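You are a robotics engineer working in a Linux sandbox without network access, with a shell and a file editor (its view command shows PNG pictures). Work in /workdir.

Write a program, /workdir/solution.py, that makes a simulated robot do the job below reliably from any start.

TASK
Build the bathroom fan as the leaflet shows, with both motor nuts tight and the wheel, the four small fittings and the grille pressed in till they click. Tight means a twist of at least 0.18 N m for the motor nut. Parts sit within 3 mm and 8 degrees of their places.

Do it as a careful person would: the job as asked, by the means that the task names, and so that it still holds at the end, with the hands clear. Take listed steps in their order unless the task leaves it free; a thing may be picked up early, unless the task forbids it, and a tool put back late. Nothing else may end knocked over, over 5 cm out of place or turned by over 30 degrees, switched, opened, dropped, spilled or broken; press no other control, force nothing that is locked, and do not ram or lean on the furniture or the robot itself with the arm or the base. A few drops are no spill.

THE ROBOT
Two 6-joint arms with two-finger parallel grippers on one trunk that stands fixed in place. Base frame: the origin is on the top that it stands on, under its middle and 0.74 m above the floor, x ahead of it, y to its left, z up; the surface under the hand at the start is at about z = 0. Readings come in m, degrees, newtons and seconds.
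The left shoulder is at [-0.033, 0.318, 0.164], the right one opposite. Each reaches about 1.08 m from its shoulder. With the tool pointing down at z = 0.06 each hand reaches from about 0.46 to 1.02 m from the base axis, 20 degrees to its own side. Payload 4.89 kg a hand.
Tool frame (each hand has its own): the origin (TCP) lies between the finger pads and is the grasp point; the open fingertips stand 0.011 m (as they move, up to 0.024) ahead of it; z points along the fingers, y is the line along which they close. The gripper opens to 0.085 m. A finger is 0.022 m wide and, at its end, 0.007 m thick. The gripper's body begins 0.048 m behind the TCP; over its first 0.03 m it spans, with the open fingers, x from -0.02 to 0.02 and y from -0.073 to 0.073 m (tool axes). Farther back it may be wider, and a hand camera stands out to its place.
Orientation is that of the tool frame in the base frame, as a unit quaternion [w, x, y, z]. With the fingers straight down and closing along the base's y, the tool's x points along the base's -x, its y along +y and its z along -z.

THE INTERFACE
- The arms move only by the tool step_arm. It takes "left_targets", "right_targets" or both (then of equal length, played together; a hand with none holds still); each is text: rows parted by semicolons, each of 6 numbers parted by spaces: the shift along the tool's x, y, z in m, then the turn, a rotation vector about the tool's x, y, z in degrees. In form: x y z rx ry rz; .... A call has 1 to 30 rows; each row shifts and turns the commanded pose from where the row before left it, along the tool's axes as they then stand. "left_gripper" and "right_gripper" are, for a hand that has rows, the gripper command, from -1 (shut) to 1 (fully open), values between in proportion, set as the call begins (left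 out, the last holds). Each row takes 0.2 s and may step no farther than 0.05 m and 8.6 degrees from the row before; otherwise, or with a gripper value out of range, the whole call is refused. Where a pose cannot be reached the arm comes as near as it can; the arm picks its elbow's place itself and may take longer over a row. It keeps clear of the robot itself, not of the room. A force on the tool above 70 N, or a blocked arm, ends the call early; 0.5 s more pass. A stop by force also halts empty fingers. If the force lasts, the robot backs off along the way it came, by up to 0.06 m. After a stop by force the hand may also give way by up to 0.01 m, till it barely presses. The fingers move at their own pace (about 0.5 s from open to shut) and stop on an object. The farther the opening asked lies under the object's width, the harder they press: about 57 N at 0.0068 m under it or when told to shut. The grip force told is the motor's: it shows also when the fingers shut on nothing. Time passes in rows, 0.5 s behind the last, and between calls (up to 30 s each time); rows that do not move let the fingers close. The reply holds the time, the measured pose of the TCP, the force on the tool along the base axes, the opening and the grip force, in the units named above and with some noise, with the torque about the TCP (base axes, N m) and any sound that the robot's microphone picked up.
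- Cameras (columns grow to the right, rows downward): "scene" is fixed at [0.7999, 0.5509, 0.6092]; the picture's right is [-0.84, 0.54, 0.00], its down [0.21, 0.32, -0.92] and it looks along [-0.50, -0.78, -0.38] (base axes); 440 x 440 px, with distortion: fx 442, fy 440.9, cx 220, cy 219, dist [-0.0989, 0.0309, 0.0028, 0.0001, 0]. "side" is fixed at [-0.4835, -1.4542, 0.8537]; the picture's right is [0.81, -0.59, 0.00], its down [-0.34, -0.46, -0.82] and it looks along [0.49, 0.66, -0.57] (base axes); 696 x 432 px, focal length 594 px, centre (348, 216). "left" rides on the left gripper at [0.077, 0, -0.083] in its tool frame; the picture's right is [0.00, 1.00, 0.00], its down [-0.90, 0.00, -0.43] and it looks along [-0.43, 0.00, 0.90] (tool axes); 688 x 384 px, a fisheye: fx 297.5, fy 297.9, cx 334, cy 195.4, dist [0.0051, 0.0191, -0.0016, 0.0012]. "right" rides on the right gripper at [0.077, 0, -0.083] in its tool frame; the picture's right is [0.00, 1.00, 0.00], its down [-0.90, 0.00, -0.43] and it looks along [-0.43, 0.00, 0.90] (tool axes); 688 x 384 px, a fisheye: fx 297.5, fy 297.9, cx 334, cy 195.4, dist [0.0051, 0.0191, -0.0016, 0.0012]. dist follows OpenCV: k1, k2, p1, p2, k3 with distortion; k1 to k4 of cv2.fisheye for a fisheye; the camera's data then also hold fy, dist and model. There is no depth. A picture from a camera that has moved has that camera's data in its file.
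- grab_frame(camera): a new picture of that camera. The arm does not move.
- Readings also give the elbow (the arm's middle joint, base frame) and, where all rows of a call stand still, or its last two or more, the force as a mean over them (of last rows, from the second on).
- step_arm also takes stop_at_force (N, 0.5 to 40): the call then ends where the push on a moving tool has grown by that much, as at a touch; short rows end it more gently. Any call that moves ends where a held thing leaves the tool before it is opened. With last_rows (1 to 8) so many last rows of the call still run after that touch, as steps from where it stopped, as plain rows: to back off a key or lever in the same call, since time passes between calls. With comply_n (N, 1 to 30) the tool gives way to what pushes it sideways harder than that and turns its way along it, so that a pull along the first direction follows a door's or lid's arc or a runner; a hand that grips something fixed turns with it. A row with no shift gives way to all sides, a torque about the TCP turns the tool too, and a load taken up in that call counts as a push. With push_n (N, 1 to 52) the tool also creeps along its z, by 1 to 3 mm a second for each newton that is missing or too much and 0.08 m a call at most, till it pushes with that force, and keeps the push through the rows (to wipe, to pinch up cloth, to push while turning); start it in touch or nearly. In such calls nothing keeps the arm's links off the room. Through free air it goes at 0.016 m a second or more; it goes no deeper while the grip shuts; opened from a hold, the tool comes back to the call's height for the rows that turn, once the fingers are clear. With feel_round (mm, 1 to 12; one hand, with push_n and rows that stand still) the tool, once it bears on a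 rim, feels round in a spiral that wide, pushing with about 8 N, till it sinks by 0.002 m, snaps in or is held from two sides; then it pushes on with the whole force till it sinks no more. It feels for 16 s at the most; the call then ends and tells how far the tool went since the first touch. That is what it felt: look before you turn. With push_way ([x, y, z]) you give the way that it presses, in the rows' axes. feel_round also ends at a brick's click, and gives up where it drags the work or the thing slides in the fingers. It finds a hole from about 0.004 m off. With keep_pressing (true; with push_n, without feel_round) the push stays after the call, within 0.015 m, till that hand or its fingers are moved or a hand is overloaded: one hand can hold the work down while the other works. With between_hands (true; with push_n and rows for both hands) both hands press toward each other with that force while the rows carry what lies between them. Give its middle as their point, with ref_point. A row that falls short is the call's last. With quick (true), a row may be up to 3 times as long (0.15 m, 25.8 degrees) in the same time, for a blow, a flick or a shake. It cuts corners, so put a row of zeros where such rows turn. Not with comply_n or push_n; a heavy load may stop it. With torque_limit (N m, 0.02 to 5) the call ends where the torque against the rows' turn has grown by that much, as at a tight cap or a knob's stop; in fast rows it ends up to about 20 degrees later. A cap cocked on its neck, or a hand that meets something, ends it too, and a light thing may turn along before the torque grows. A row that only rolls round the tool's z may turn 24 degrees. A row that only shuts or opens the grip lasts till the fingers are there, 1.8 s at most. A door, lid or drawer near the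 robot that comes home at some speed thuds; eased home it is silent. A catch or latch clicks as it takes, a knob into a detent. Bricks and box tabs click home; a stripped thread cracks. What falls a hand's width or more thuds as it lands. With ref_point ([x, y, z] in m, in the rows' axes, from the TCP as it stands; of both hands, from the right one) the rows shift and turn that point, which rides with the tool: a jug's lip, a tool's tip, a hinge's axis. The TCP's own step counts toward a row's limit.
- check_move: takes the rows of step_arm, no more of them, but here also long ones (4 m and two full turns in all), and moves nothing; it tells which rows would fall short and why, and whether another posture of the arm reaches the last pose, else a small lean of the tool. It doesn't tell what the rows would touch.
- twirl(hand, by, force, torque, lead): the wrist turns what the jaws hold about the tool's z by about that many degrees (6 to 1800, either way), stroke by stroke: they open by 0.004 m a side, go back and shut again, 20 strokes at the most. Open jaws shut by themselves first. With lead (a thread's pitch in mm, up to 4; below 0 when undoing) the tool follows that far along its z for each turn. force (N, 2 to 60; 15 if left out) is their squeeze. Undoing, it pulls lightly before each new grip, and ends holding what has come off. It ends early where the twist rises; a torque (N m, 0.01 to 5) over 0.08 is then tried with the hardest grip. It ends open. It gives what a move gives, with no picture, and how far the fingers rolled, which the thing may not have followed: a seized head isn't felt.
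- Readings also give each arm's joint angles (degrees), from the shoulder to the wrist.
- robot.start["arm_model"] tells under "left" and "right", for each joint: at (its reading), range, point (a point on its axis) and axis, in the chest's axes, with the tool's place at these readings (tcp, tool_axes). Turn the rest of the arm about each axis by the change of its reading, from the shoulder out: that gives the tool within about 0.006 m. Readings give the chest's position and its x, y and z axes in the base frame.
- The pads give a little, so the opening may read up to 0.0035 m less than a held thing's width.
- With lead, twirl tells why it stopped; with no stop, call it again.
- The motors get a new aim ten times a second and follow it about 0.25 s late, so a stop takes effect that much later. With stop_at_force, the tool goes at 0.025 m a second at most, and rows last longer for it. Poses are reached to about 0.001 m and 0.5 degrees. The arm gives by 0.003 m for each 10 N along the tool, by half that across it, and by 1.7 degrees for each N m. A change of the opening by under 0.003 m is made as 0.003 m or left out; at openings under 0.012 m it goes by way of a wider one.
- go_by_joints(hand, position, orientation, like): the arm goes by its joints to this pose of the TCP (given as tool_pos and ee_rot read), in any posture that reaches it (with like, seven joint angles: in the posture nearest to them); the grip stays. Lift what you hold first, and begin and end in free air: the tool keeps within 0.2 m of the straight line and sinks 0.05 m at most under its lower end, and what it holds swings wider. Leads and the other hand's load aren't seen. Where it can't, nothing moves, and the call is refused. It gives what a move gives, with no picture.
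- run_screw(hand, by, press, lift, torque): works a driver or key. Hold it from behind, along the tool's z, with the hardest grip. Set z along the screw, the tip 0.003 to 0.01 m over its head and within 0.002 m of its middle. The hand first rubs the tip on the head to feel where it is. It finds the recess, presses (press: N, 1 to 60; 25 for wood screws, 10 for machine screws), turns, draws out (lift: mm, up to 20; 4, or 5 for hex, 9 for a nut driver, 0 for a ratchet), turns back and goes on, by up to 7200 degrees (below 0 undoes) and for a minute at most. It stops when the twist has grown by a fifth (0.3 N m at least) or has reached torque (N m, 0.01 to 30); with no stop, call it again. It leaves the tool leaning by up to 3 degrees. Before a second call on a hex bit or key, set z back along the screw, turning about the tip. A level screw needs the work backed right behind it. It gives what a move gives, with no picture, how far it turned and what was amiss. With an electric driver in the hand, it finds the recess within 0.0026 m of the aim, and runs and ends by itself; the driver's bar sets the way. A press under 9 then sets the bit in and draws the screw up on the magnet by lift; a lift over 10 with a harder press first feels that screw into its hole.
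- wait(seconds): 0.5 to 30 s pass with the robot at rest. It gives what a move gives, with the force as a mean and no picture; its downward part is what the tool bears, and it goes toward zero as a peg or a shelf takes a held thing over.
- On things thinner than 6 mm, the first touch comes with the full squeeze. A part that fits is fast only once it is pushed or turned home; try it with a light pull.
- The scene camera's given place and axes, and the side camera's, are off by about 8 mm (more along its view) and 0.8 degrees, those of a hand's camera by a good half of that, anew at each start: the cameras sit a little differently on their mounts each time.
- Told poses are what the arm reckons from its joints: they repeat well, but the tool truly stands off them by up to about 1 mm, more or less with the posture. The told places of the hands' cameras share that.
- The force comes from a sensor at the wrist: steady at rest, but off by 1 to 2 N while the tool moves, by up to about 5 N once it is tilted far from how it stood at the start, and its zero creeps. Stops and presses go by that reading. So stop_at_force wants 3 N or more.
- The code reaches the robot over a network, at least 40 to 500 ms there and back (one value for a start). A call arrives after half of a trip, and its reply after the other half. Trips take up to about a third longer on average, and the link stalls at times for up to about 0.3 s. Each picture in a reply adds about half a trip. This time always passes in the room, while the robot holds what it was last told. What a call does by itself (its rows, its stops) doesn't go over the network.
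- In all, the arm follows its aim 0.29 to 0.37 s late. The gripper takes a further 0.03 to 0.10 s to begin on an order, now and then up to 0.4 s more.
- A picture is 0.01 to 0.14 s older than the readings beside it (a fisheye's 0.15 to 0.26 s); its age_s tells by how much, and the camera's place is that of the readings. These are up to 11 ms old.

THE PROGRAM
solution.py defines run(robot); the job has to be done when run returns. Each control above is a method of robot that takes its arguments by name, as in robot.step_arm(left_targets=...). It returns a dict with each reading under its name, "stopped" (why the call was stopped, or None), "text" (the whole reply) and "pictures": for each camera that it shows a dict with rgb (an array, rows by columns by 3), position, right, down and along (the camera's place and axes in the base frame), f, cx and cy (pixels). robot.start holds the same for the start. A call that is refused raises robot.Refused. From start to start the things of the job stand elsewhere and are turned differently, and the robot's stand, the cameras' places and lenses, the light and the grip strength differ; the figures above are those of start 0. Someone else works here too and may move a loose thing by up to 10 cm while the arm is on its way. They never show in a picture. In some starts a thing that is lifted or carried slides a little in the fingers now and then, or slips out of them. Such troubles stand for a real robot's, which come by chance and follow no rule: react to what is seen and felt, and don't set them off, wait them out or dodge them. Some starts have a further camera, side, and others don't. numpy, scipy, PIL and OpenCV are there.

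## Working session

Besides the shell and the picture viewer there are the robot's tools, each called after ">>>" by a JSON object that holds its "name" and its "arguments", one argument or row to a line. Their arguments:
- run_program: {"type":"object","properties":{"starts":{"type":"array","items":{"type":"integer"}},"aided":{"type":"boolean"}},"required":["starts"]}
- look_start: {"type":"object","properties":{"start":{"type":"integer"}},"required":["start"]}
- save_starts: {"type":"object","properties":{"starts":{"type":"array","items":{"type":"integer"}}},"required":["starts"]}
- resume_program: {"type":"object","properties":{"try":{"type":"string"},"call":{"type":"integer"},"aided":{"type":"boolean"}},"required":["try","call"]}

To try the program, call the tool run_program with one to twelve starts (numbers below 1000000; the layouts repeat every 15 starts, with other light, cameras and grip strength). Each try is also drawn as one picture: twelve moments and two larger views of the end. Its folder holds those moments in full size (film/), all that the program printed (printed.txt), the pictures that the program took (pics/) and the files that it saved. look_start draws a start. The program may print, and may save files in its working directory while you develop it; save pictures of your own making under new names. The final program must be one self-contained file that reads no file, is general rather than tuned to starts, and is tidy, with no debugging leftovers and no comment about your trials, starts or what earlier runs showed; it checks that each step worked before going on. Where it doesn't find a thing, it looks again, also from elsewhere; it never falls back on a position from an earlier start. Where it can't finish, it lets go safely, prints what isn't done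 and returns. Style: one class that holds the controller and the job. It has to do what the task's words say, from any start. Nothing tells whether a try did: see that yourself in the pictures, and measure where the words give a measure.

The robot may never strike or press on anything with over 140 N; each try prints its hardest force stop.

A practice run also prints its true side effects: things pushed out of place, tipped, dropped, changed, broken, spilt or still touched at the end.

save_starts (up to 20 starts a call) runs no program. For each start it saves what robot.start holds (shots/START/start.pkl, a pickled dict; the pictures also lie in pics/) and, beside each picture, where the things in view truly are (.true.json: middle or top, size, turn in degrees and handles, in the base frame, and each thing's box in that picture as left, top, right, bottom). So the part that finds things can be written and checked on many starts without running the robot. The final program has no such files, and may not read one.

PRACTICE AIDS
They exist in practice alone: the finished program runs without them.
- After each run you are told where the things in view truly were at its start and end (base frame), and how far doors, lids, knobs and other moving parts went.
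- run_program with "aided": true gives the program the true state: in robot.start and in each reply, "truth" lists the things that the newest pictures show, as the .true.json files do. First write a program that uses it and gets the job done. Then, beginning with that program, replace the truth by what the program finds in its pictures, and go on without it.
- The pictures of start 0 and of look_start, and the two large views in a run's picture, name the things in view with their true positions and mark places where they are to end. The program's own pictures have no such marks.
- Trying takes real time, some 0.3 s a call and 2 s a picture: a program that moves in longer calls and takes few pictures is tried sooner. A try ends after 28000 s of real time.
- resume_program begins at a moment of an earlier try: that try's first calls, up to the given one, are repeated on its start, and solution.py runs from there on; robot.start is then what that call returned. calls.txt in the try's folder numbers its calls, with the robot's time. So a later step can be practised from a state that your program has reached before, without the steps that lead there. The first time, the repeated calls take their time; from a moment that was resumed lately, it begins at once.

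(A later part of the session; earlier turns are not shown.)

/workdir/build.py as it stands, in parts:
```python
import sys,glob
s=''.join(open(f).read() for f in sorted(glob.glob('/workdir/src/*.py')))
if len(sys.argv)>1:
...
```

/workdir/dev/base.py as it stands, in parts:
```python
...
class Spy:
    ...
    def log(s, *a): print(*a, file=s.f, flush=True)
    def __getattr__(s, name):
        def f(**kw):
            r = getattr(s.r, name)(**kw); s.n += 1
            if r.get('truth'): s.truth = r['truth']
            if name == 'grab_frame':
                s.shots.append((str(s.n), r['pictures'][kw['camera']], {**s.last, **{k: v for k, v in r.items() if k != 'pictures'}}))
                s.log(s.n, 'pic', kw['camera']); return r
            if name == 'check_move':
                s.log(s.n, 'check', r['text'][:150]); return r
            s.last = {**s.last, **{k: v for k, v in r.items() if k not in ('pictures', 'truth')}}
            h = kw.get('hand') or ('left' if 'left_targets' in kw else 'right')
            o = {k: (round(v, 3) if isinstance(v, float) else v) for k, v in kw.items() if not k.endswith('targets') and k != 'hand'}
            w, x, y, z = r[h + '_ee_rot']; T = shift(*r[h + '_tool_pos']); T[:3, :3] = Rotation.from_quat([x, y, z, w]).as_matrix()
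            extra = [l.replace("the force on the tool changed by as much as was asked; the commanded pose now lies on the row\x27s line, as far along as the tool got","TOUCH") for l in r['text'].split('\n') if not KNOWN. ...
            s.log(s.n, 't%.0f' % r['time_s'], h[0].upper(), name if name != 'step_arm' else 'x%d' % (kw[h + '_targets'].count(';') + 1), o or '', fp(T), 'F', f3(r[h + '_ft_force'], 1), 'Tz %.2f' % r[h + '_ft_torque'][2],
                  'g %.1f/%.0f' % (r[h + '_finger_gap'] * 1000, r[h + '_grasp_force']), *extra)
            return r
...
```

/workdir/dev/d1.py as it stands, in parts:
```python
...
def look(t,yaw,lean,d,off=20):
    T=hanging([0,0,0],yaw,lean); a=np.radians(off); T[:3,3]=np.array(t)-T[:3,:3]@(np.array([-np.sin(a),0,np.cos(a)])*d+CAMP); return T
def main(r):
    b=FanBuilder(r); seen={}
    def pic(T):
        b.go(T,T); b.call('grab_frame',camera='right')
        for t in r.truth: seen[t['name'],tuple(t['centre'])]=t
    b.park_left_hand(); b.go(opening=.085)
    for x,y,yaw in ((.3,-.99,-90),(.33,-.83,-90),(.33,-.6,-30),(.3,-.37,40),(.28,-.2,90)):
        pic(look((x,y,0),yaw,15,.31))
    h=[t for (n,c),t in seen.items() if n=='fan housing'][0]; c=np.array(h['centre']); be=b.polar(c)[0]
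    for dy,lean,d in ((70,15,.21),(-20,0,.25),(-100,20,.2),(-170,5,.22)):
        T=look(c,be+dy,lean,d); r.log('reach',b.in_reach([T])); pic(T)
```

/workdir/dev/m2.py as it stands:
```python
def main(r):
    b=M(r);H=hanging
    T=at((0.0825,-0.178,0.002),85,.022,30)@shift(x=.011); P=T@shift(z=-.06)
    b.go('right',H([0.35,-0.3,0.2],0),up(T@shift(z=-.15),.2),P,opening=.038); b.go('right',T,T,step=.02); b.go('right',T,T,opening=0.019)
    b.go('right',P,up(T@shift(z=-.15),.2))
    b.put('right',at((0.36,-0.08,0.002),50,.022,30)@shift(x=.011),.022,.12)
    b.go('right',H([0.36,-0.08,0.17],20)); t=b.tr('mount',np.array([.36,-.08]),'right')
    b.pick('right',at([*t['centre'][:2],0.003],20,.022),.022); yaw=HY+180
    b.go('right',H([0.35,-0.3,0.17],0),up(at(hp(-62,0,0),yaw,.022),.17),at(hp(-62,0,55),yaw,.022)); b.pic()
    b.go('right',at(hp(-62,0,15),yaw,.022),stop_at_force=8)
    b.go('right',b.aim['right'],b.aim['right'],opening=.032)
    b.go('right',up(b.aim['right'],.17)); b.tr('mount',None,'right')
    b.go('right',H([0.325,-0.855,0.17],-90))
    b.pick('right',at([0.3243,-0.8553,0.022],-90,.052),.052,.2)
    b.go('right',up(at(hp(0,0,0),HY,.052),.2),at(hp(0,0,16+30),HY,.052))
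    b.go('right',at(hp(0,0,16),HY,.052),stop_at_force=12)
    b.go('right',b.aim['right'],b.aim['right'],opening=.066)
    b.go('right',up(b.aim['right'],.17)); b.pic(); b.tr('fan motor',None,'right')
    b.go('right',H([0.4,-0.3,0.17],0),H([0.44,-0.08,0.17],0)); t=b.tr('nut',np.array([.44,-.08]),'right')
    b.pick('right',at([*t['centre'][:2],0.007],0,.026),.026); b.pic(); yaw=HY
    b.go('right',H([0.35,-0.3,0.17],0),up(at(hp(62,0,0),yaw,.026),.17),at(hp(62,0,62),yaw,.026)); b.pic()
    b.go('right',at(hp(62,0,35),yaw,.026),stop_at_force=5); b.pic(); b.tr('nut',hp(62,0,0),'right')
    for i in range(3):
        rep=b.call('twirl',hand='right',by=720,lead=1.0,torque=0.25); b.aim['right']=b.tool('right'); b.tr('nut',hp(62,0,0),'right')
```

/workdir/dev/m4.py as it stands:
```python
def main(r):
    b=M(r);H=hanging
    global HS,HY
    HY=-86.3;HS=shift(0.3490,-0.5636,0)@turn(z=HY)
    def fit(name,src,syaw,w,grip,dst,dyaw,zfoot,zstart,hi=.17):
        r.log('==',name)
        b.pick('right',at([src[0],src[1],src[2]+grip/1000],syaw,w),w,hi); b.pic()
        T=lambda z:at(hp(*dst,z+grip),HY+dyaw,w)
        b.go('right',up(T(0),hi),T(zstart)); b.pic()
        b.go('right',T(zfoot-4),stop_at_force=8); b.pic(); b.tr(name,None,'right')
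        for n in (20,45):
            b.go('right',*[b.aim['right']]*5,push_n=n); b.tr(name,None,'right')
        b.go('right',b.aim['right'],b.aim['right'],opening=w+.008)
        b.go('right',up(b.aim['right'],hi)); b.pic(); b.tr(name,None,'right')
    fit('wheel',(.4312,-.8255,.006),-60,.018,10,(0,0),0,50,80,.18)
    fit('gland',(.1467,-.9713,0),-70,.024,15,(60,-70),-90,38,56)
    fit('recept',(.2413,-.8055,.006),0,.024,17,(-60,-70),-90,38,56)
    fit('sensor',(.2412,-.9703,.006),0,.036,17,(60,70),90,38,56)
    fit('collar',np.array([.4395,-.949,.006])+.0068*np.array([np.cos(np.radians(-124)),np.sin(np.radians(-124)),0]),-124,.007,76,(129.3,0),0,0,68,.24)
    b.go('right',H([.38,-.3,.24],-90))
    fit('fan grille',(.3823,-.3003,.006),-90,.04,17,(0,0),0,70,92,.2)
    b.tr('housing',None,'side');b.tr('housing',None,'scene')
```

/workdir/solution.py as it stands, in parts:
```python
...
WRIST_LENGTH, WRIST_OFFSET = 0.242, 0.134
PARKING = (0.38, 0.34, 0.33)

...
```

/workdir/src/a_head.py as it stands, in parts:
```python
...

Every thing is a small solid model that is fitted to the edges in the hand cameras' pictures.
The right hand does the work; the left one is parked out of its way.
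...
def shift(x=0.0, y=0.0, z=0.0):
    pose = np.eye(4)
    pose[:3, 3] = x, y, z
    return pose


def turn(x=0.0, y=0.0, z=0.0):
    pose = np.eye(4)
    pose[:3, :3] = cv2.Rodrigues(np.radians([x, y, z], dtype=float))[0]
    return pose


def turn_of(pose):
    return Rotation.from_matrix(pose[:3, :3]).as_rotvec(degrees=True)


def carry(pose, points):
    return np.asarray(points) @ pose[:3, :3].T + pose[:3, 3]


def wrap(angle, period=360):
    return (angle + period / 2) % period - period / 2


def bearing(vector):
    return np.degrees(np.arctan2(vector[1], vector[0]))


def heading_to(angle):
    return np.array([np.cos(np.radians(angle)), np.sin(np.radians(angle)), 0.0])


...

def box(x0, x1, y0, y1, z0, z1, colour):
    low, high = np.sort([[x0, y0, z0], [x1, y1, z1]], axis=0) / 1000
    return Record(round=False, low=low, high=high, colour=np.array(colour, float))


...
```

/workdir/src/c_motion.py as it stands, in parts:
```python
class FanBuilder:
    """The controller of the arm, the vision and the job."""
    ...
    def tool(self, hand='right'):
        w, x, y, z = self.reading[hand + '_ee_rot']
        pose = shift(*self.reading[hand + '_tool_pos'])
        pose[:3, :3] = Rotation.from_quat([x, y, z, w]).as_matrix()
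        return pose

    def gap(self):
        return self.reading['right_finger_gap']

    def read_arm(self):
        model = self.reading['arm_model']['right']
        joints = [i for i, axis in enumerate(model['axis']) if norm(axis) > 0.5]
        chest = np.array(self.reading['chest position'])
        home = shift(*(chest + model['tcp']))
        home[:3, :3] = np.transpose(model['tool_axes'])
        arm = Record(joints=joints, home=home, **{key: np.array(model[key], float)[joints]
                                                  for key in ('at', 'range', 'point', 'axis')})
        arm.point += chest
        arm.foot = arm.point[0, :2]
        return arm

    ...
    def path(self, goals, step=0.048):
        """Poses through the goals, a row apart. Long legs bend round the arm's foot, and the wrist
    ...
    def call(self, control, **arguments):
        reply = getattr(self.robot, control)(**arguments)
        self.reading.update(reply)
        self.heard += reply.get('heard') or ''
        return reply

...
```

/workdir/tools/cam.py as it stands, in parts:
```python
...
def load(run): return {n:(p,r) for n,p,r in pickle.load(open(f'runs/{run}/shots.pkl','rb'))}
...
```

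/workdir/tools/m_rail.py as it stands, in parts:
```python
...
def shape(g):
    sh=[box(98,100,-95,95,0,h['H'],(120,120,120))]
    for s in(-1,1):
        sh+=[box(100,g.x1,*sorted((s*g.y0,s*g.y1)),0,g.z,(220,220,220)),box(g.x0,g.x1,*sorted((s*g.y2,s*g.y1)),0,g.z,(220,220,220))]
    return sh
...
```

View /workdir/view/a.png

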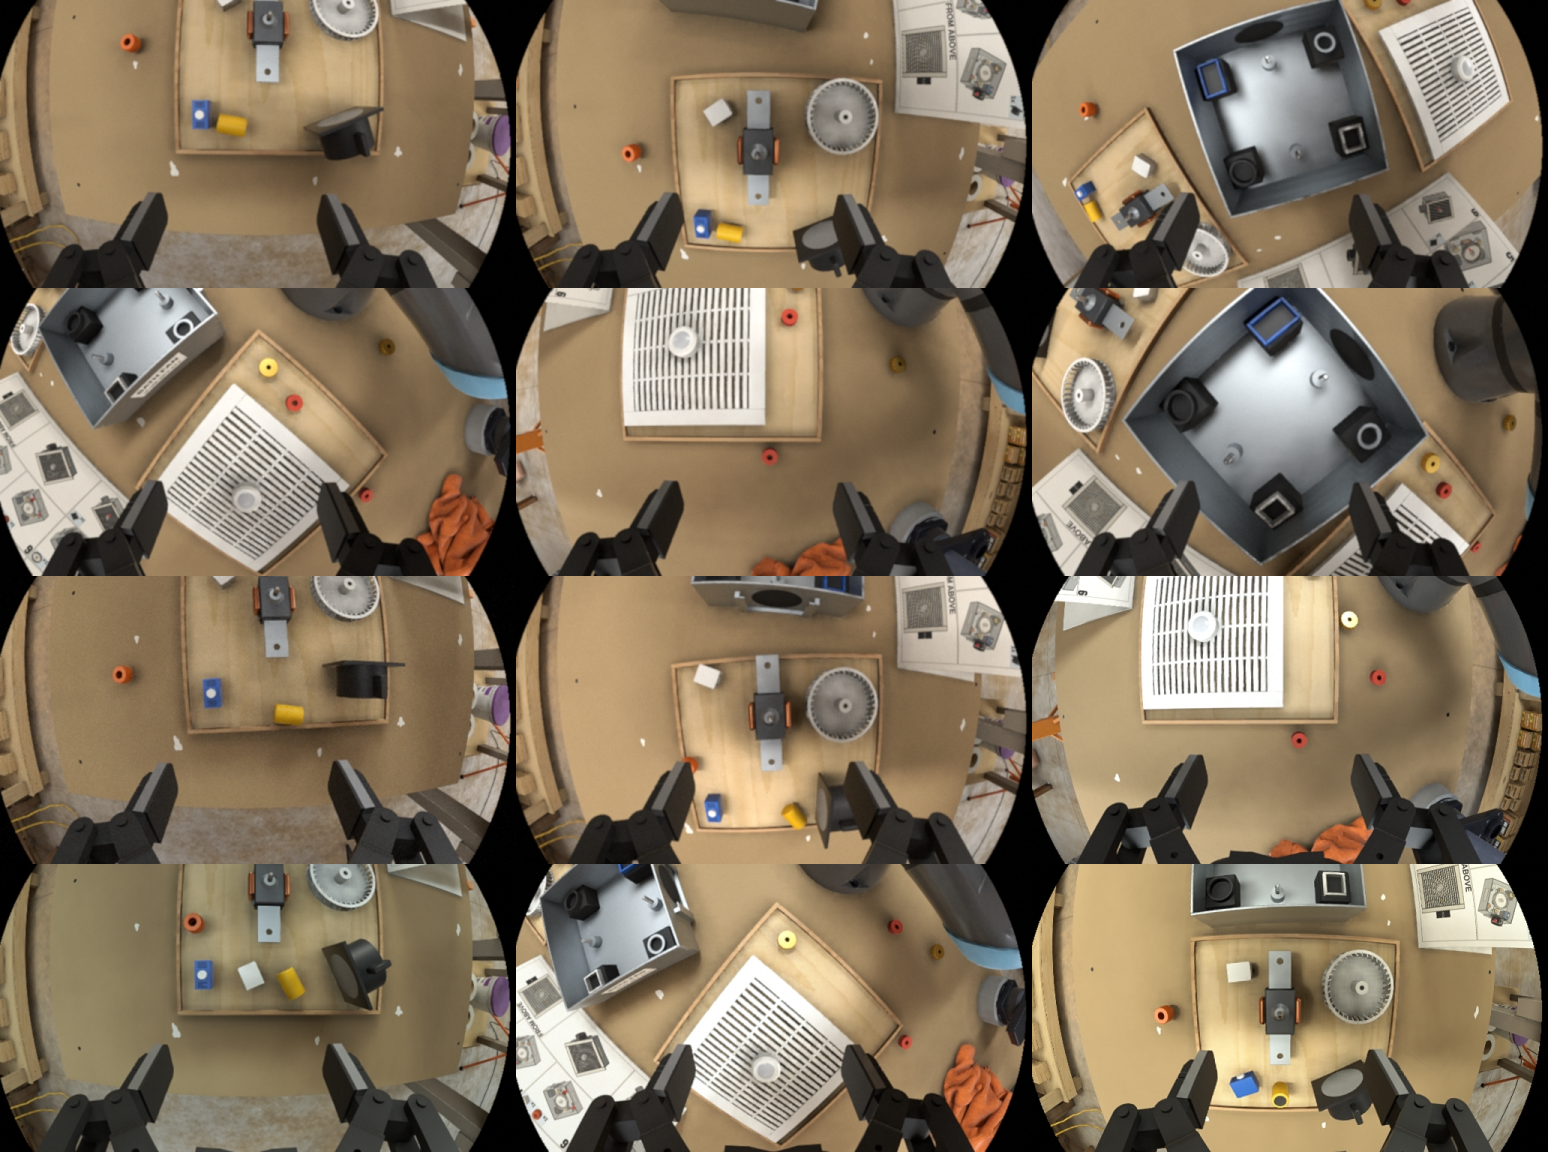

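```bash
cd /workdir && python3 - <<'E'
s=open('src/a_head.py').read()
i=s.index('def box(x0')
s=s[:i]
open('src/a_head.py','w').write(s)
E
cat > src/b_models.py <<'E'
# ---- solid models

def box(x0, x1, y0, y1, z0, z1, colour):
    low, high = np.sort([[x0, y0, z0], [x1, y1, z1]], axis=0) / 1000
    return Record(round=False, low=low, high=high, colour=colour)


def tube(u, v, radius, w0, w1, colour, bore=0.0, axis=2):
    """A cylinder from w0 to w1 along the given axis; u and v place it on the two axes that follow."""
    order = [(axis + 1) % 3, (axis + 2) % 3, axis]
    back = np.argsort(order)
    low = np.array([u - radius, v - radius, w0])[back] / 1000
    high = np.array([u + radius, v + radius, w1])[back] / 1000
    return Record(round=True, low=low, high=high, colour=colour, order=order, back=back,
                  radius=radius / 1000, bore=bore / 1000, half=(w1 - w0) / 2000)


def frame(x, y, half_x, half_y, wall, z0, z1, colour):
    """Four walls round an opening of the given half sizes."""
    out_x, out_y = half_x + wall, half_y + wall
    return ([box(x + s * half_x, x + s * out_x, y - out_y, y + out_y, z0, z1, colour) for s in (-1, 1)]
            + [box(x - out_x, x + out_x, y + s * half_y, y + s * out_y, z0, z1, colour) for s in (-1, 1)])


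def solid(parts, colour, period=0, **facts):
    """A thing's model. Its colour is what gives it away in a picture; it looks the same after a turn
    by period about z (0: round)."""
    low, high = np.min([part.low for part in parts], axis=0), np.max([part.high for part in parts], axis=0)
    corners = np.array(list(itertools.product(*zip(low, high))))
    return Record(parts=parts, colour=colour, period=period, size=high - low, centre=(low + high) / 2,
                  corners=corners, radius=norm(high - low) / 2, **facts)


WOOD, RIM, PLANK = (165, 140, 100), (150, 115, 78), (205, 175, 120)
WHITE, CREAM, STEEL, GREY = (215, 215, 215), (200, 196, 184), (165, 170, 172), (135, 143, 150)
SLATE, BLACK = (68, 68, 68), (32, 32, 32)
RED, ORANGE, COPPER = (185, 55, 48), (225, 100, 45), (175, 100, 60)
YELLOW, BRASS, BLUE = (220, 175, 30), (185, 148, 45), (45, 85, 175)

MODELS = {
    'housing': solid(
        frame(0, 0, 97.6, 92.6, 2.4, 0, 82, GREY) + [box(-100, 100, -95, 95, 0, 3, GREY)]
        + [tube(0, 40.5, 31, 97.3, 100.3, BLACK, axis=0),
           box(38.5, 81.5, -87.5, -52.5, 3, 40, BLACK), tube(60, -70, 12.6, 40, 49, WHITE, bore=9),
           box(-81.5, -38.5, -87.5, -52.5, 3, 40, BLACK), *frame(-60, -70, 12.5, 10.5, 3, 40, 49, CREAM),
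           box(38.5, 81.5, 52.5, 87.5, 3, 40, BLACK), *frame(60, 70, 18.5, 10.5, 3, 40, 49, BLUE),
           box(-81.5, -38.5, 52.5, 91.5, 3, 40, BLACK), tube(-60, 72, 16.2, 40, 49, BLACK, bore=13)]
        + [part for s in (-1, 1) for part in (
            tube(62 * s, 0, 9, 3, 20, STEEL), tube(62 * s, 0, 3, 20, 46, STEEL),
            box(100, 109, 43.5 * s, 49 * s, 0, 60, GREY), box(107, 109, 37.5 * s, 49 * s, 0, 60, GREY))],
        GREY, 360),
    'board': solid(frame(0, 0, 130, 145, 5, 0, 12, RIM) + [box(-135, 135, -150, 150, 0, 6, PLANK)], PLANK, 180),
    'mount': solid([tube(0, 0, 11, 0, 12, RED, bore=3.5)], RED),
    'motor': solid(
        [box(-28, 28, -18, 18, 0, 38, SLATE), box(-75, 75, -14, 14, 24, 26, STEEL),
         box(-16, 16, -26, 26, 4, 34, COPPER), tube(0, 0, 9, 38, 45, STEEL), tube(0, 0, 3, 45, 64, STEEL),
         tube(-62, 0, 4, 25, 26.1, SLATE), tube(62, 0, 4, 25, 26.1, SLATE)], SLATE, 180),
    'nut': solid([tube(0, 0, 12.9, 0, 15, BRASS), tube(0, 0, 3, -0.05, 15.05, BLACK)], BRASS),
    'wheel': solid(
        [tube(0, 0, 50, 0, 2.5, WHITE), tube(0, 0, 49, 2.5, 20, STEEL, bore=42), tube(0, 0, 50, 20, 22.5, WHITE, bore=46),
         tube(0, 0, 9, 2.5, 26, WHITE), tube(0, 0, 3, 25, 26.05, SLATE)], WHITE),
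    'gland': solid([tube(0, 0, 12, 9, 28, ORANGE, bore=5.5), tube(0, 0, 8, 0, 9, ORANGE)], ORANGE),
    'receptacle': solid(
        [box(-12, 12, -10, 10, 0, 30, CREAM)] + [box(5.5 * s, 7 * s, -3.5, 3.5, 29, 30.05, BLACK) for s in (-1, 1)],
        CREAM, 180),
    'sensor': solid([box(-18, 18, -10, 10, 0, 30, BLUE), tube(0, 0, 5, 30, 32, WHITE)], BLUE, 180),
    'capacitor': solid([tube(0, 0, 12.5, 0, 36, YELLOW), tube(0, 0, 9, 36, 37, BLACK)], YELLOW),
    'collar': solid(
        [box(-21, -17, -42, 42, 0, 76, SLATE), tube(0, 38, 34, -17, 21, SLATE, axis=0),
         box(-6, 19.5, -4, 4, 70, 90, SLATE), tube(0, 38, 30.6, -21.1, -20, STEEL, axis=0)], SLATE, 360),
    'grille': solid(
        [box(-111, 111, -106, 106, 7, 14, WHITE), box(-97, 97, -92, 92, 0, 7, WHITE), tube(0, 0, 20, 14, 30, WHITE),
         tube(0, 0, 13, 30, 33, WHITE)], WHITE, 180),
}

WIDEST = 0.085
WRIST_LENGTH, WRIST_OFFSET = 0.242, 0.134
PARKING = (0.38, 0.34, 0.33)


def model_of(name):
    return MODELS[name.split()[0]]


def fingertip(gap):
    """How far the fingertips stand ahead of the tool's origin at this opening."""
    return np.sqrt(0.0575 ** 2 - (gap / 2 - 0.0057) ** 2) - 0.033


def hand_pieces(gap):
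    """The gripper and its camera as convex pieces, each given by points on it in the tool's frame."""
    g, t = gap * 500, fingertip(gap) * 1000
    knuckle = 60 + 0.35 * g
    finger = [(-11, 11, [(g, t), (g + 7.5, t), (g + 7.5, t - 44), (g, t - 44)]),
              (-11, 11, [(g + 7, t - 6), (g + 12.5, t - 8), (g + 13, t - 44), (g + 7, t - 44)]),
              (-14, 14, [(g, t - 38), (g + 13, t - 38), (g + 20, t - 44), (g + 31, t - 44), (g + 31, t - 58), (g, t - 58)]),
              (-14, 14, [(g + 14, t - 50), (g + 31, t - 44), (knuckle, -62), (knuckle, -80), (40, -85)]),
              (-20, 20, [(g - 2, t - 50), (g + 14, t - 50), (22, -85), (4, -85)])]
    body = [(-20, 20, [(-25, -48), (25, -48), (42, -85), (-42, -85)]),
            (-38, 38, [(-38, -100), (38, -100), (38, -160), (-38, -160)]),
            (-56, -30, [(-20, -83), (20, -83), (20, -120), (-20, -120)]),
            (35, 98, [(-28, -77), (28, -77), (28, -125), (-28, -125)])]
    pieces = []
    for x0, x1, outline in finger + [(a, b, np.multiply(o, (-1, 1))) for a, b, o in finger] + body:
        step = 4 if x1 - x0 < 25 else 12
        ring = np.vstack([np.linspace(a, b, int(norm(a - b) / step) + 2)
                          for a, b in zip(np.array(outline), np.roll(outline, -1, axis=0))])
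        pieces.append(np.vstack([np.c_[np.full(len(ring), x), ring]
                                 for x in np.linspace(x0, x1, (x1 - x0) // step + 2)]) / 1000)
    return pieces


def distances(model, points):
    """How far each point, in the model's frame, lies outside the model (below zero: inside)."""
    nearest = np.full(len(points), np.inf)
    for part in model.parts:
        local = points - (part.low + part.high) / 2
        if part.round:
            u, v, w = local[:, part.order].T
            out = np.hypot(u, v)
            excess = np.c_[np.maximum(out - part.radius, part.bore - out if part.bore else -1), abs(w) - part.half]
        else:
            excess = abs(local) - (part.high - part.low) / 2
        nearest = np.minimum(nearest, norm(np.maximum(excess, 0), axis=1) + np.minimum(excess.max(axis=1), 0))
    return nearest


# ---- pictures of the models

def project(view, points):
    """The pixels at which the fisheye camera sees these points."""
    local = carry(inv(view.pose), points)
    out = np.maximum(np.hypot(local[..., 0], local[..., 1]), 1e-12)
    angle = np.arctan2(out, local[..., 2])
    return view.centre + view.focal * local[..., :2] * (angle * np.polyval(view.lens, angle ** 2) / out)[..., None]


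def sight(view, pixels):
    """The directions in which these pixels look."""
    flat = (np.asarray(pixels, float) - view.centre) / view.focal
    out = angle = np.maximum(norm(flat, axis=-1, keepdims=True), 1e-9)
    for _ in range(8):
        angle = out / np.polyval(view.lens, angle ** 2)
    return np.concatenate([flat * np.sin(angle) / out, np.cos(angle)], axis=-1) @ view.pose[:3, :3].T


def sample(image, pixels):
    pixels = pixels.astype(np.float32)
    return cv2.remap(image, pixels[..., 0], pixels[..., 1], cv2.INTER_LINEAR)


def hits(part, origin, rays):
    """Yields the rays that meet each face of a part, with their depths and the face's normals."""
    first, second = (part.low - origin) / rays, (part.high - origin) / rays
    near = np.minimum(first, second)
    depth = near.max(axis=1)
    met = np.flatnonzero(depth < np.maximum(first, second).min(axis=1))
    if not part.round:
        yield met, depth[met], np.eye(3)[near[met].argmax(axis=1)] * -np.sign(rays[met])
        return
    start, rays = (origin - (part.low + part.high) / 2)[part.order], rays[met][:, part.order]
    a, b = (rays[:, :2] ** 2).sum(axis=1), rays[:, :2] @ start[:2]
    for radius, side in ((part.radius, 1), (part.bore, -1))[:2 if part.bore else 1]:
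        root = b * b - a * (start[:2] @ start[:2] - radius ** 2)
        depth = (-b - side * np.sqrt(np.maximum(root, 0))) / a
        point = start + depth[:, None] * rays
        good = (root > 0) & (abs(point[:, 2]) < part.half)
        yield met[good], depth[good], (point[good] * (side / radius, side / radius, 0))[:, part.back]
    facing = -np.sign(rays[:, 2])
    depth = (facing * part.half - start[2]) / rays[:, 2]
    out = norm(start[:2] + depth[:, None] * rays[:, :2], axis=1)
    good = (out < part.radius) & (out >= part.bore)
    yield met[good], depth[good], np.outer(facing[good], (0, 0, 1))[:, part.back]


def render(scene, origin, rays):
    """What each ray meets among the scene's (model, pose) pairs, or else on the table: its depth, its
    colour, how much light that gets, and the number of the thing (-1 for the table)."""
    depth = origin[2] / np.maximum(-rays[:, 2], 1e-3) + 0.01
    colour, light, owner = np.full((len(rays), 3), WOOD, float), np.ones(len(rays)), np.full(len(rays), -1)
    for number, (model, pose) in enumerate(scene):
        toward = carry(pose, model.centre) - origin
        near = np.flatnonzero(toward @ toward - (rays @ toward) ** 2 < model.radius ** 2)
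        start, local = carry(inv(pose), origin), rays[near] @ pose[:3, :3] + 1e-12
        for part in model.parts if len(near) else ():
            for met, far, normals in hits(part, start, local):
                front = (far > 0) & (far < depth[near[met]])
                index = near[met[front]]
                depth[index], colour[index], owner[index] = far[front], part.colour, number
                light[index] = 0.62 + 0.38 * np.maximum(normals[front] @ pose[2, :3], -0.5)
    return Record(depth=depth, colour=colour, light=light, owner=owner)


def wireframe(model, origin, step):
    """Points on a model's edges and on its cylinders' outlines as seen from origin, with their tangents."""
    points, tangents = [], []

    def line(a, b):
        count = int(norm(b - a) / step + 0.5)
        points.append(a + np.outer((np.arange(count) + 0.5) / max(count, 1), b - a))
        tangents.append(np.tile((b - a) / norm(b - a), (count, 1)))

    for part in model.parts:
        if not part.round:
            corners = np.array(list(itertools.product(*zip(part.low, part.high))))
            for corner, bit in itertools.product(range(8), (1, 2, 4)):
                if not corner & bit:
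                    line(corners[corner], corners[corner | bit])
            continue
        middle, axes = (part.low + part.high) / 2, np.eye(3)[part.order]
        for radius, end in itertools.product(filter(None, (part.radius, part.bore)), (-part.half, part.half)):
            angles = np.linspace(0, 2 * np.pi, max(10, int(2 * np.pi * radius / step)), endpoint=False)
            points.append(middle + end * axes[2] + radius * np.c_[np.cos(angles), np.sin(angles)] @ axes[:2])
            tangents.append(np.c_[-np.sin(angles), np.cos(angles)] @ axes[:2])
        seen_from = axes[:2] @ (origin - middle)
        spread = np.degrees(np.arccos(min(1, part.radius / max(norm(seen_from), 1e-9))))
        for side in (-spread, spread):
            flank = middle + part.radius * heading_to(bearing(seen_from) + side) @ axes
            line(flank - part.half * axes[2], flank + part.half * axes[2])
    return np.vstack(points), np.vstack(tangents)


def unit(vectors):
    return vectors / np.maximum(norm(vectors, axis=-1, keepdims=True), 1e-12)


def expected_edges(view, model, pose, others):
    """The model's edge points that should show in a view, with their pixels, normals and steps in colour."""
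    origin = view.pose[:3, 3]
    step = max(model.radius / 30, norm(carry(pose, model.centre) - origin) / 150)
    points, tangents = wireframe(model, carry(inv(pose), origin), step)
    points, tangents = carry(pose, points), tangents @ pose[:3, :3].T
    pixels, rays = project(view, points), unit(points - origin)
    across = np.cross(rays, tangents)
    keep = (sample(view.clear, pixels[None])[0] > 0.99) & (norm(across, axis=1) > 0.3)
    points, tangents, pixels, rays, across = points[keep], tangents[keep], pixels[keep], rays[keep], unit(across[keep])
    sides = render([(model, pose)] + others, origin, unit(np.vstack([rays + 0.002 * across, rays - 0.002 * across])))
    depths, colours = sides.depth.reshape(2, -1), (sides.colour * sides.light[:, None]).reshape(2, -1, 3)
    distance, change = norm(points - origin, axis=1), colours[0] - colours[1]
    keep = ((abs(depths.min(axis=0) - distance) < 0.007) & (depths.max(axis=0) > distance - 0.0015)
            & (norm(change, axis=1) > 18) & (sides.owner.reshape(2, -1) == 0).any(axis=0))
    points, pixels = points[keep], pixels[keep]
    normals = unit(project(view, points + 1e-4 * tangents[keep]) - pixels)[:, ::-1] * (-1, 1)
    normals *= np.sign(((project(view, points + 1e-4 * across[keep]) - pixels) * normals).sum(axis=1))[:, None]
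    return Record(points=points, pixels=pixels, normals=normals, change=unit(change[keep]))


def match_edges(view, edges, span):
    """How many pixels along its normal each edge truly lies, and how much to trust that."""
    offsets = np.arange(-span - 1, span + 1.01, 0.5)
    line = edges.pixels[:, None] + offsets[:, None] * edges.normals[:, None]
    along = edges.normals[:, None, ::-1] * (-1, 1)
    profile = sum(sample(view.image, line + k * along) for k in (-1, 0, 1)) / 3
    slope, offsets = profile[:, 2:] - profile[:, :-2], offsets[1:-1]
    strength = np.maximum((slope * edges.change[:, None]).sum(axis=2), 0.35 * norm(slope, axis=2))
    before, peak, after = strength[:, :-2], strength[:, 1:-1], strength[:, 2:]
    merit = np.where((peak > before) & (peak >= after) & (peak > 3.5), np.sqrt(peak), 0)
    merit *= np.exp(-(offsets[1:-1] / span) ** 2)
    best = np.arange(len(merit)), merit.argmax(axis=1)
    bend = np.minimum(before[best] - 2 * peak[best] + after[best], -1e-6)
    found = offsets[1:-1][best[1]] + 0.25 * np.clip((before[best] - after[best]) / bend, -2, 2)
    return found, np.where(merit[best] > 0, np.minimum(peak[best] / 20, 1), 0)


E
cat > src/d_vision.py <<'E'

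    # ---- seeing

    def snapshot(self):
        """A picture from the right hand, with the colour cast taken out and the fingers marked."""
        picture = self.call('grab_frame', camera='right')['pictures']['right']
        told = shift(*picture['position'])
        told[:3, :3] = Rotation.from_matrix(np.transpose([picture[axis] for axis in ('right', 'down', 'along')])).as_matrix()
        view = Record(image=picture['rgb'].astype(np.float32), told=told, tool=self.tool(), gap=self.gap(),
                      centre=np.array([picture['cx'], picture['cy']]), focal=np.array([picture['f'], picture['fy']]),
                      lens=np.r_[picture['dist'][::-1], 1])
        self.mount_camera(view)
        return view

    def mount_camera(self, view):
        view.pose = view.told @ self.mounting
        height, width = view.image.shape[:2]
        lit = cv2.blur(view.image.max(axis=2), (5, 5)) > 6
        count, labels = cv2.connectedComponents(1 - lit.astype(np.uint8))
        corners = labels[[0, 0, -1, -1], [0, -1, 0, -1]]
        clear = np.uint8(~np.isin(labels, corners[corners > 0]))
        clear = cv2.erode(clear, np.ones((13, 13)), borderValue=0)
        for piece in hand_pieces(view.gap)[:11]:
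            hull = cv2.convexHull(project(view, carry(view.tool, piece)).round().astype(np.int32))
            cv2.fillConvexPoly(clear, hull, 0)
            cv2.polylines(clear, [hull], True, 0, 7)
        view.clear = clear.astype(np.float32)

    def scene(self, *without):
        return [(model_of(name), pose) for name, pose in self.where.items() if name not in without]

    def fit(self, name, pose, views, slack, spans=(6, 4, 2.5, 2), calibrate=False):
        """Moves a model onto the edges in the views. Slack holds how far it is likely to be off: shifts
        along the base's axes in mm and turns about them in degrees. Returns the pose and the share of
        the model's edges that the pictures bear out."""
        model, others = model_of(name), self.scene(name)
        scale = np.r_[slack, CAMERA_SLACK if calibrate else np.zeros(6)] * np.tile(np.repeat([0.001, np.pi / 180], 3), 2)
        total, share = np.zeros(12), 0.0
        for span in spans:
            middle, rates, offsets, weights = carry(pose, model.centre), [], [], []
            for view in views:
                edges = expected_edges(view, model, pose, others)
                if len(edges.points) < 8:
                    continue
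                pull = np.stack([((project(view, edges.points + 1e-5 * axis) - edges.pixels) * edges.normals).sum(axis=1)
                                 for axis in np.eye(3)], axis=1) / 1e-5
                axes = view.pose[:3, :3]
                rates.append(np.hstack([pull, np.cross(edges.points - middle, pull), -pull @ axes,
                                        -np.cross(edges.points - view.pose[:3, 3], pull) @ axes]) * scale)
                offset, weight = match_edges(view, edges, span)
                offsets.append(offset)
                weights.append(weight)
            if not rates:
                return pose, 0.0
            rates, offsets, weights, step = np.vstack(rates), np.hstack(offsets), np.hstack(weights), np.zeros(12)
            for _ in range(8):
                trust = rates.T * weights / (1 + ((offsets - rates @ step) / (0.25 * span)) ** 2)
                step = np.linalg.solve(trust @ rates + 4 * np.eye(12), trust @ offsets - 4 * total)
            total += step
            share = np.mean((abs(offsets - rates @ step) < 1.1) * np.minimum(3 * weights, 1))
            step *= scale
            pose = shift(*(middle + step[:3])) @ turn(*np.degrees(step[3:6])) @ shift(*-middle) @ pose
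            if calibrate:
                self.mounting = self.mounting @ shift(*step[6:9]) @ turn(*np.degrees(step[9:]))
                for view in views:
                    self.mount_camera(view)
        return pose, share
E
sed -i 's/^PARKING = (0.38, 0.34, 0.33)/PARKING = (0.38, 0.34, 0.33)\nCAMERA_SLACK = (6, 6, 6, 1, 1, 1)/' src/b_models.py
cat > tools/off.py <<'E'
"""offline harness: replays stored pictures through the program's vision"""
import sys,glob,pickle,time,numpy as np,cv2
src=''.join(open(f).read() for f in sorted(glob.glob('/workdir/src/*.py')))
exec(compile(src,'sol','exec'),globals())
def f3(v,k=1000,n=1): return '['+' '.join('%.*f'%(n,x*k) for x in np.ravel(v))+']'
class Fake:
    def __init__(s,run):
        s.shots=[x for x in pickle.load(open(glob.glob(f'/workdir/runs/{run}*/shots.pkl')[0],'rb'))]
        s.start=s.shots[0][2]; s.k=0
    def grab_frame(s,camera):
        n,p,r=s.shots[s.k]; return {**r,'pictures':{'right':p}}
    def index(s,n): return [x[0] for x in s.shots].index(str(n))
def setup(run):
    r=Fake(run);return r,FanBuilder(r)
def view(b,k):
    b.robot.k=k;return b.snapshot()
KIND={'fan housing':'housing','motor mount':'mount','fan motor':'motor','duct collar':'collar','motor nut':'nut','motor capacitor':'capacitor','blower wheel':'wheel','fan grille':'grille','fan receptacle':'receptacle','cable gland':'gland','humidity sensor':'sensor','fan parts board':'board','fan grille board':'board'}
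def truths(r,ks=None):
    out=[]
    for k,(n,p,rep) in enumerate(r.shots):
        if ks is not None and k not in ks: continue
        for t in rep.get('truth',[]):
            if t['name'] in KIND and not any(o['name']==t['name'] and norm(np.subtract(o['centre'],t['centre']))<.008 for o in out): out.append({**t,'kind':KIND[t['name']]})
    return out
def tpose(t):
    m=MODELS[t['kind']];return shift(*t['centre'])@turn(z=t['yaw'])@shift(*-m.centre)
def overlay(b,v,names=None,z=2,mask=True):
    im=cv2.resize(np.clip(255*(v.image/255)**.8,0,255).astype(np.uint8),None,fx=z,fy=z,interpolation=cv2.INTER_CUBIC)
    if mask: im[cv2.morphologyEx(cv2.resize(v.clear,None,fx=z,fy=z,interpolation=0),cv2.MORPH_GRADIENT,np.ones((2,2)))>0]=(0,255,255)
    for n in names or b.where:
        e=expected_edges(v,model_of(n),b.where[n],b.scene(n))
        if len(e.points)==0: continue
        o,w=match_edges(v,e,2)
        for u,oo,ww in zip(e.pixels,o,w): cv2.circle(im,tuple((((u+.5)*z-.5)*8).round().astype(int).tolist()),8,(0,255,0) if abs(oo)<1.1 and ww>.15 else (255,0,255),-1,cv2.LINE_AA,3)
    return im
def show(im,n='a'): cv2.imwrite(f'/workdir/view/{n}.png',np.ascontiguousarray(im[:,:,::-1]))
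E
cat > tools/t_cal.py <<'E'
import sys;sys.path.insert(0,'/workdir/tools')
from off import *
for s in range(1,9):
    r,b=setup(f'016_start{s}');V=[view(b,k) for k in range(9)];T=truths(r);t0=time.time()
    h=[t for t in T if t['kind']=='housing'][0];P=tpose(h)@shift(.003,-.003)@turn(z=2)
    P,q=b.fit('housing',P,V[2:3]+V[5:],(10,10,0,0,0,5),(14,10,7,4,3,2,2),True);b.where['housing']=P
    print(s,f3(P[:3,3]-tpose(h)[:3,3]),'%.1f'%wrap(bearing(P[:3,0])-h['yaw']),'q%.2f'%q,f3(b.mounting[:3,3]),f3(turn_of(b.mounting),1,2),'%.1fs'%(time.time()-t0),'table',[f3(np.median(np.log(v.image[v.clear>0]+1)@np.array([[1,0,.33],[-1,-1,.33],[0,1,.33]]),0),1,2) for v in V[0:5:2]])
    if s==4: show(np.vstack([overlay(b,V[5]),overlay(b,V[8])]))
    pickle.dump((b.mounting,P),open(f'/workdir/view/cal_{s}.pkl','wb'))
E
python3 tools/t_cal.py
```

```text
1 [0.7 0.4 0.0] -0.1 q0.82 [-1.4 -0.3 0.9] [-0.34 0.34 0.51] 1.0s table ['[0.18 -0.31 4.66]', '[0.14 -0.24 4.66]', '[0.16 -0.28 4.77]']
2 [-0.9 0.6 0.0] -0.4 q0.81 [-3.0 0.2 -0.6] [-0.20 0.58 -0.24] 1.1s table ['[0.19 -0.31 4.76]', '[0.16 -0.24 4.79]', '[0.20 -0.32 4.67]']
3 [-0.1 0.1 0.0] -0.1 q0.84 [1.9 3.3 -6.3] [-0.34 0.25 -0.21] 1.0s table ['[0.14 -0.28 4.79]', '[0.07 -0.13 5.00]', '[0.13 -0.28 4.85]']
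4 [-1.6 0.0 0.0] -0.6 q0.82 [4.8 -3.7 0.2] [-0.14 0.07 -0.07] 1.1s table ['[0.17 -0.31 4.74]', '[0.10 -0.14 4.82]', '[0.18 -0.31 4.73]']
5 [-0.7 0.5 0.0] 0.4 q0.83 [1.7 4.2 -1.3] [0.38 0.20 0.16] 1.0s table ['[0.10 -0.30 4.66]', '[0.07 -0.24 4.82]', '[0.12 -0.32 4.81]']
6 [-0.1 -0.4 0.0] -0.2 q0.83 [-2.5 2.4 -3.6] [-0.10 0.68 0.20] 1.1s table ['[0.15 -0.28 5.04]', '[0.11 -0.24 5.07]', '[0.17 -0.31 4.90]']
7 [0.1 0.5 0.0] 0.1 q0.81 [-1.6 1.5 -4.2] [0.07 0.19 -0.41] 1.1s table ['[0.17 -0.26 4.51]', '[0.13 -0.20 4.62]', '[0.15 -0.24 4.71]']
8 [0.1 -0.1 0.0] -0.9 q0.85 [-5.0 -0.8 -3.5] [-0.37 0.35 0.55] 1.1s table ['[0.15 -0.35 4.87]', '[0.10 -0.29 5.03]', '[0.15 -0.36 4.91]']
```

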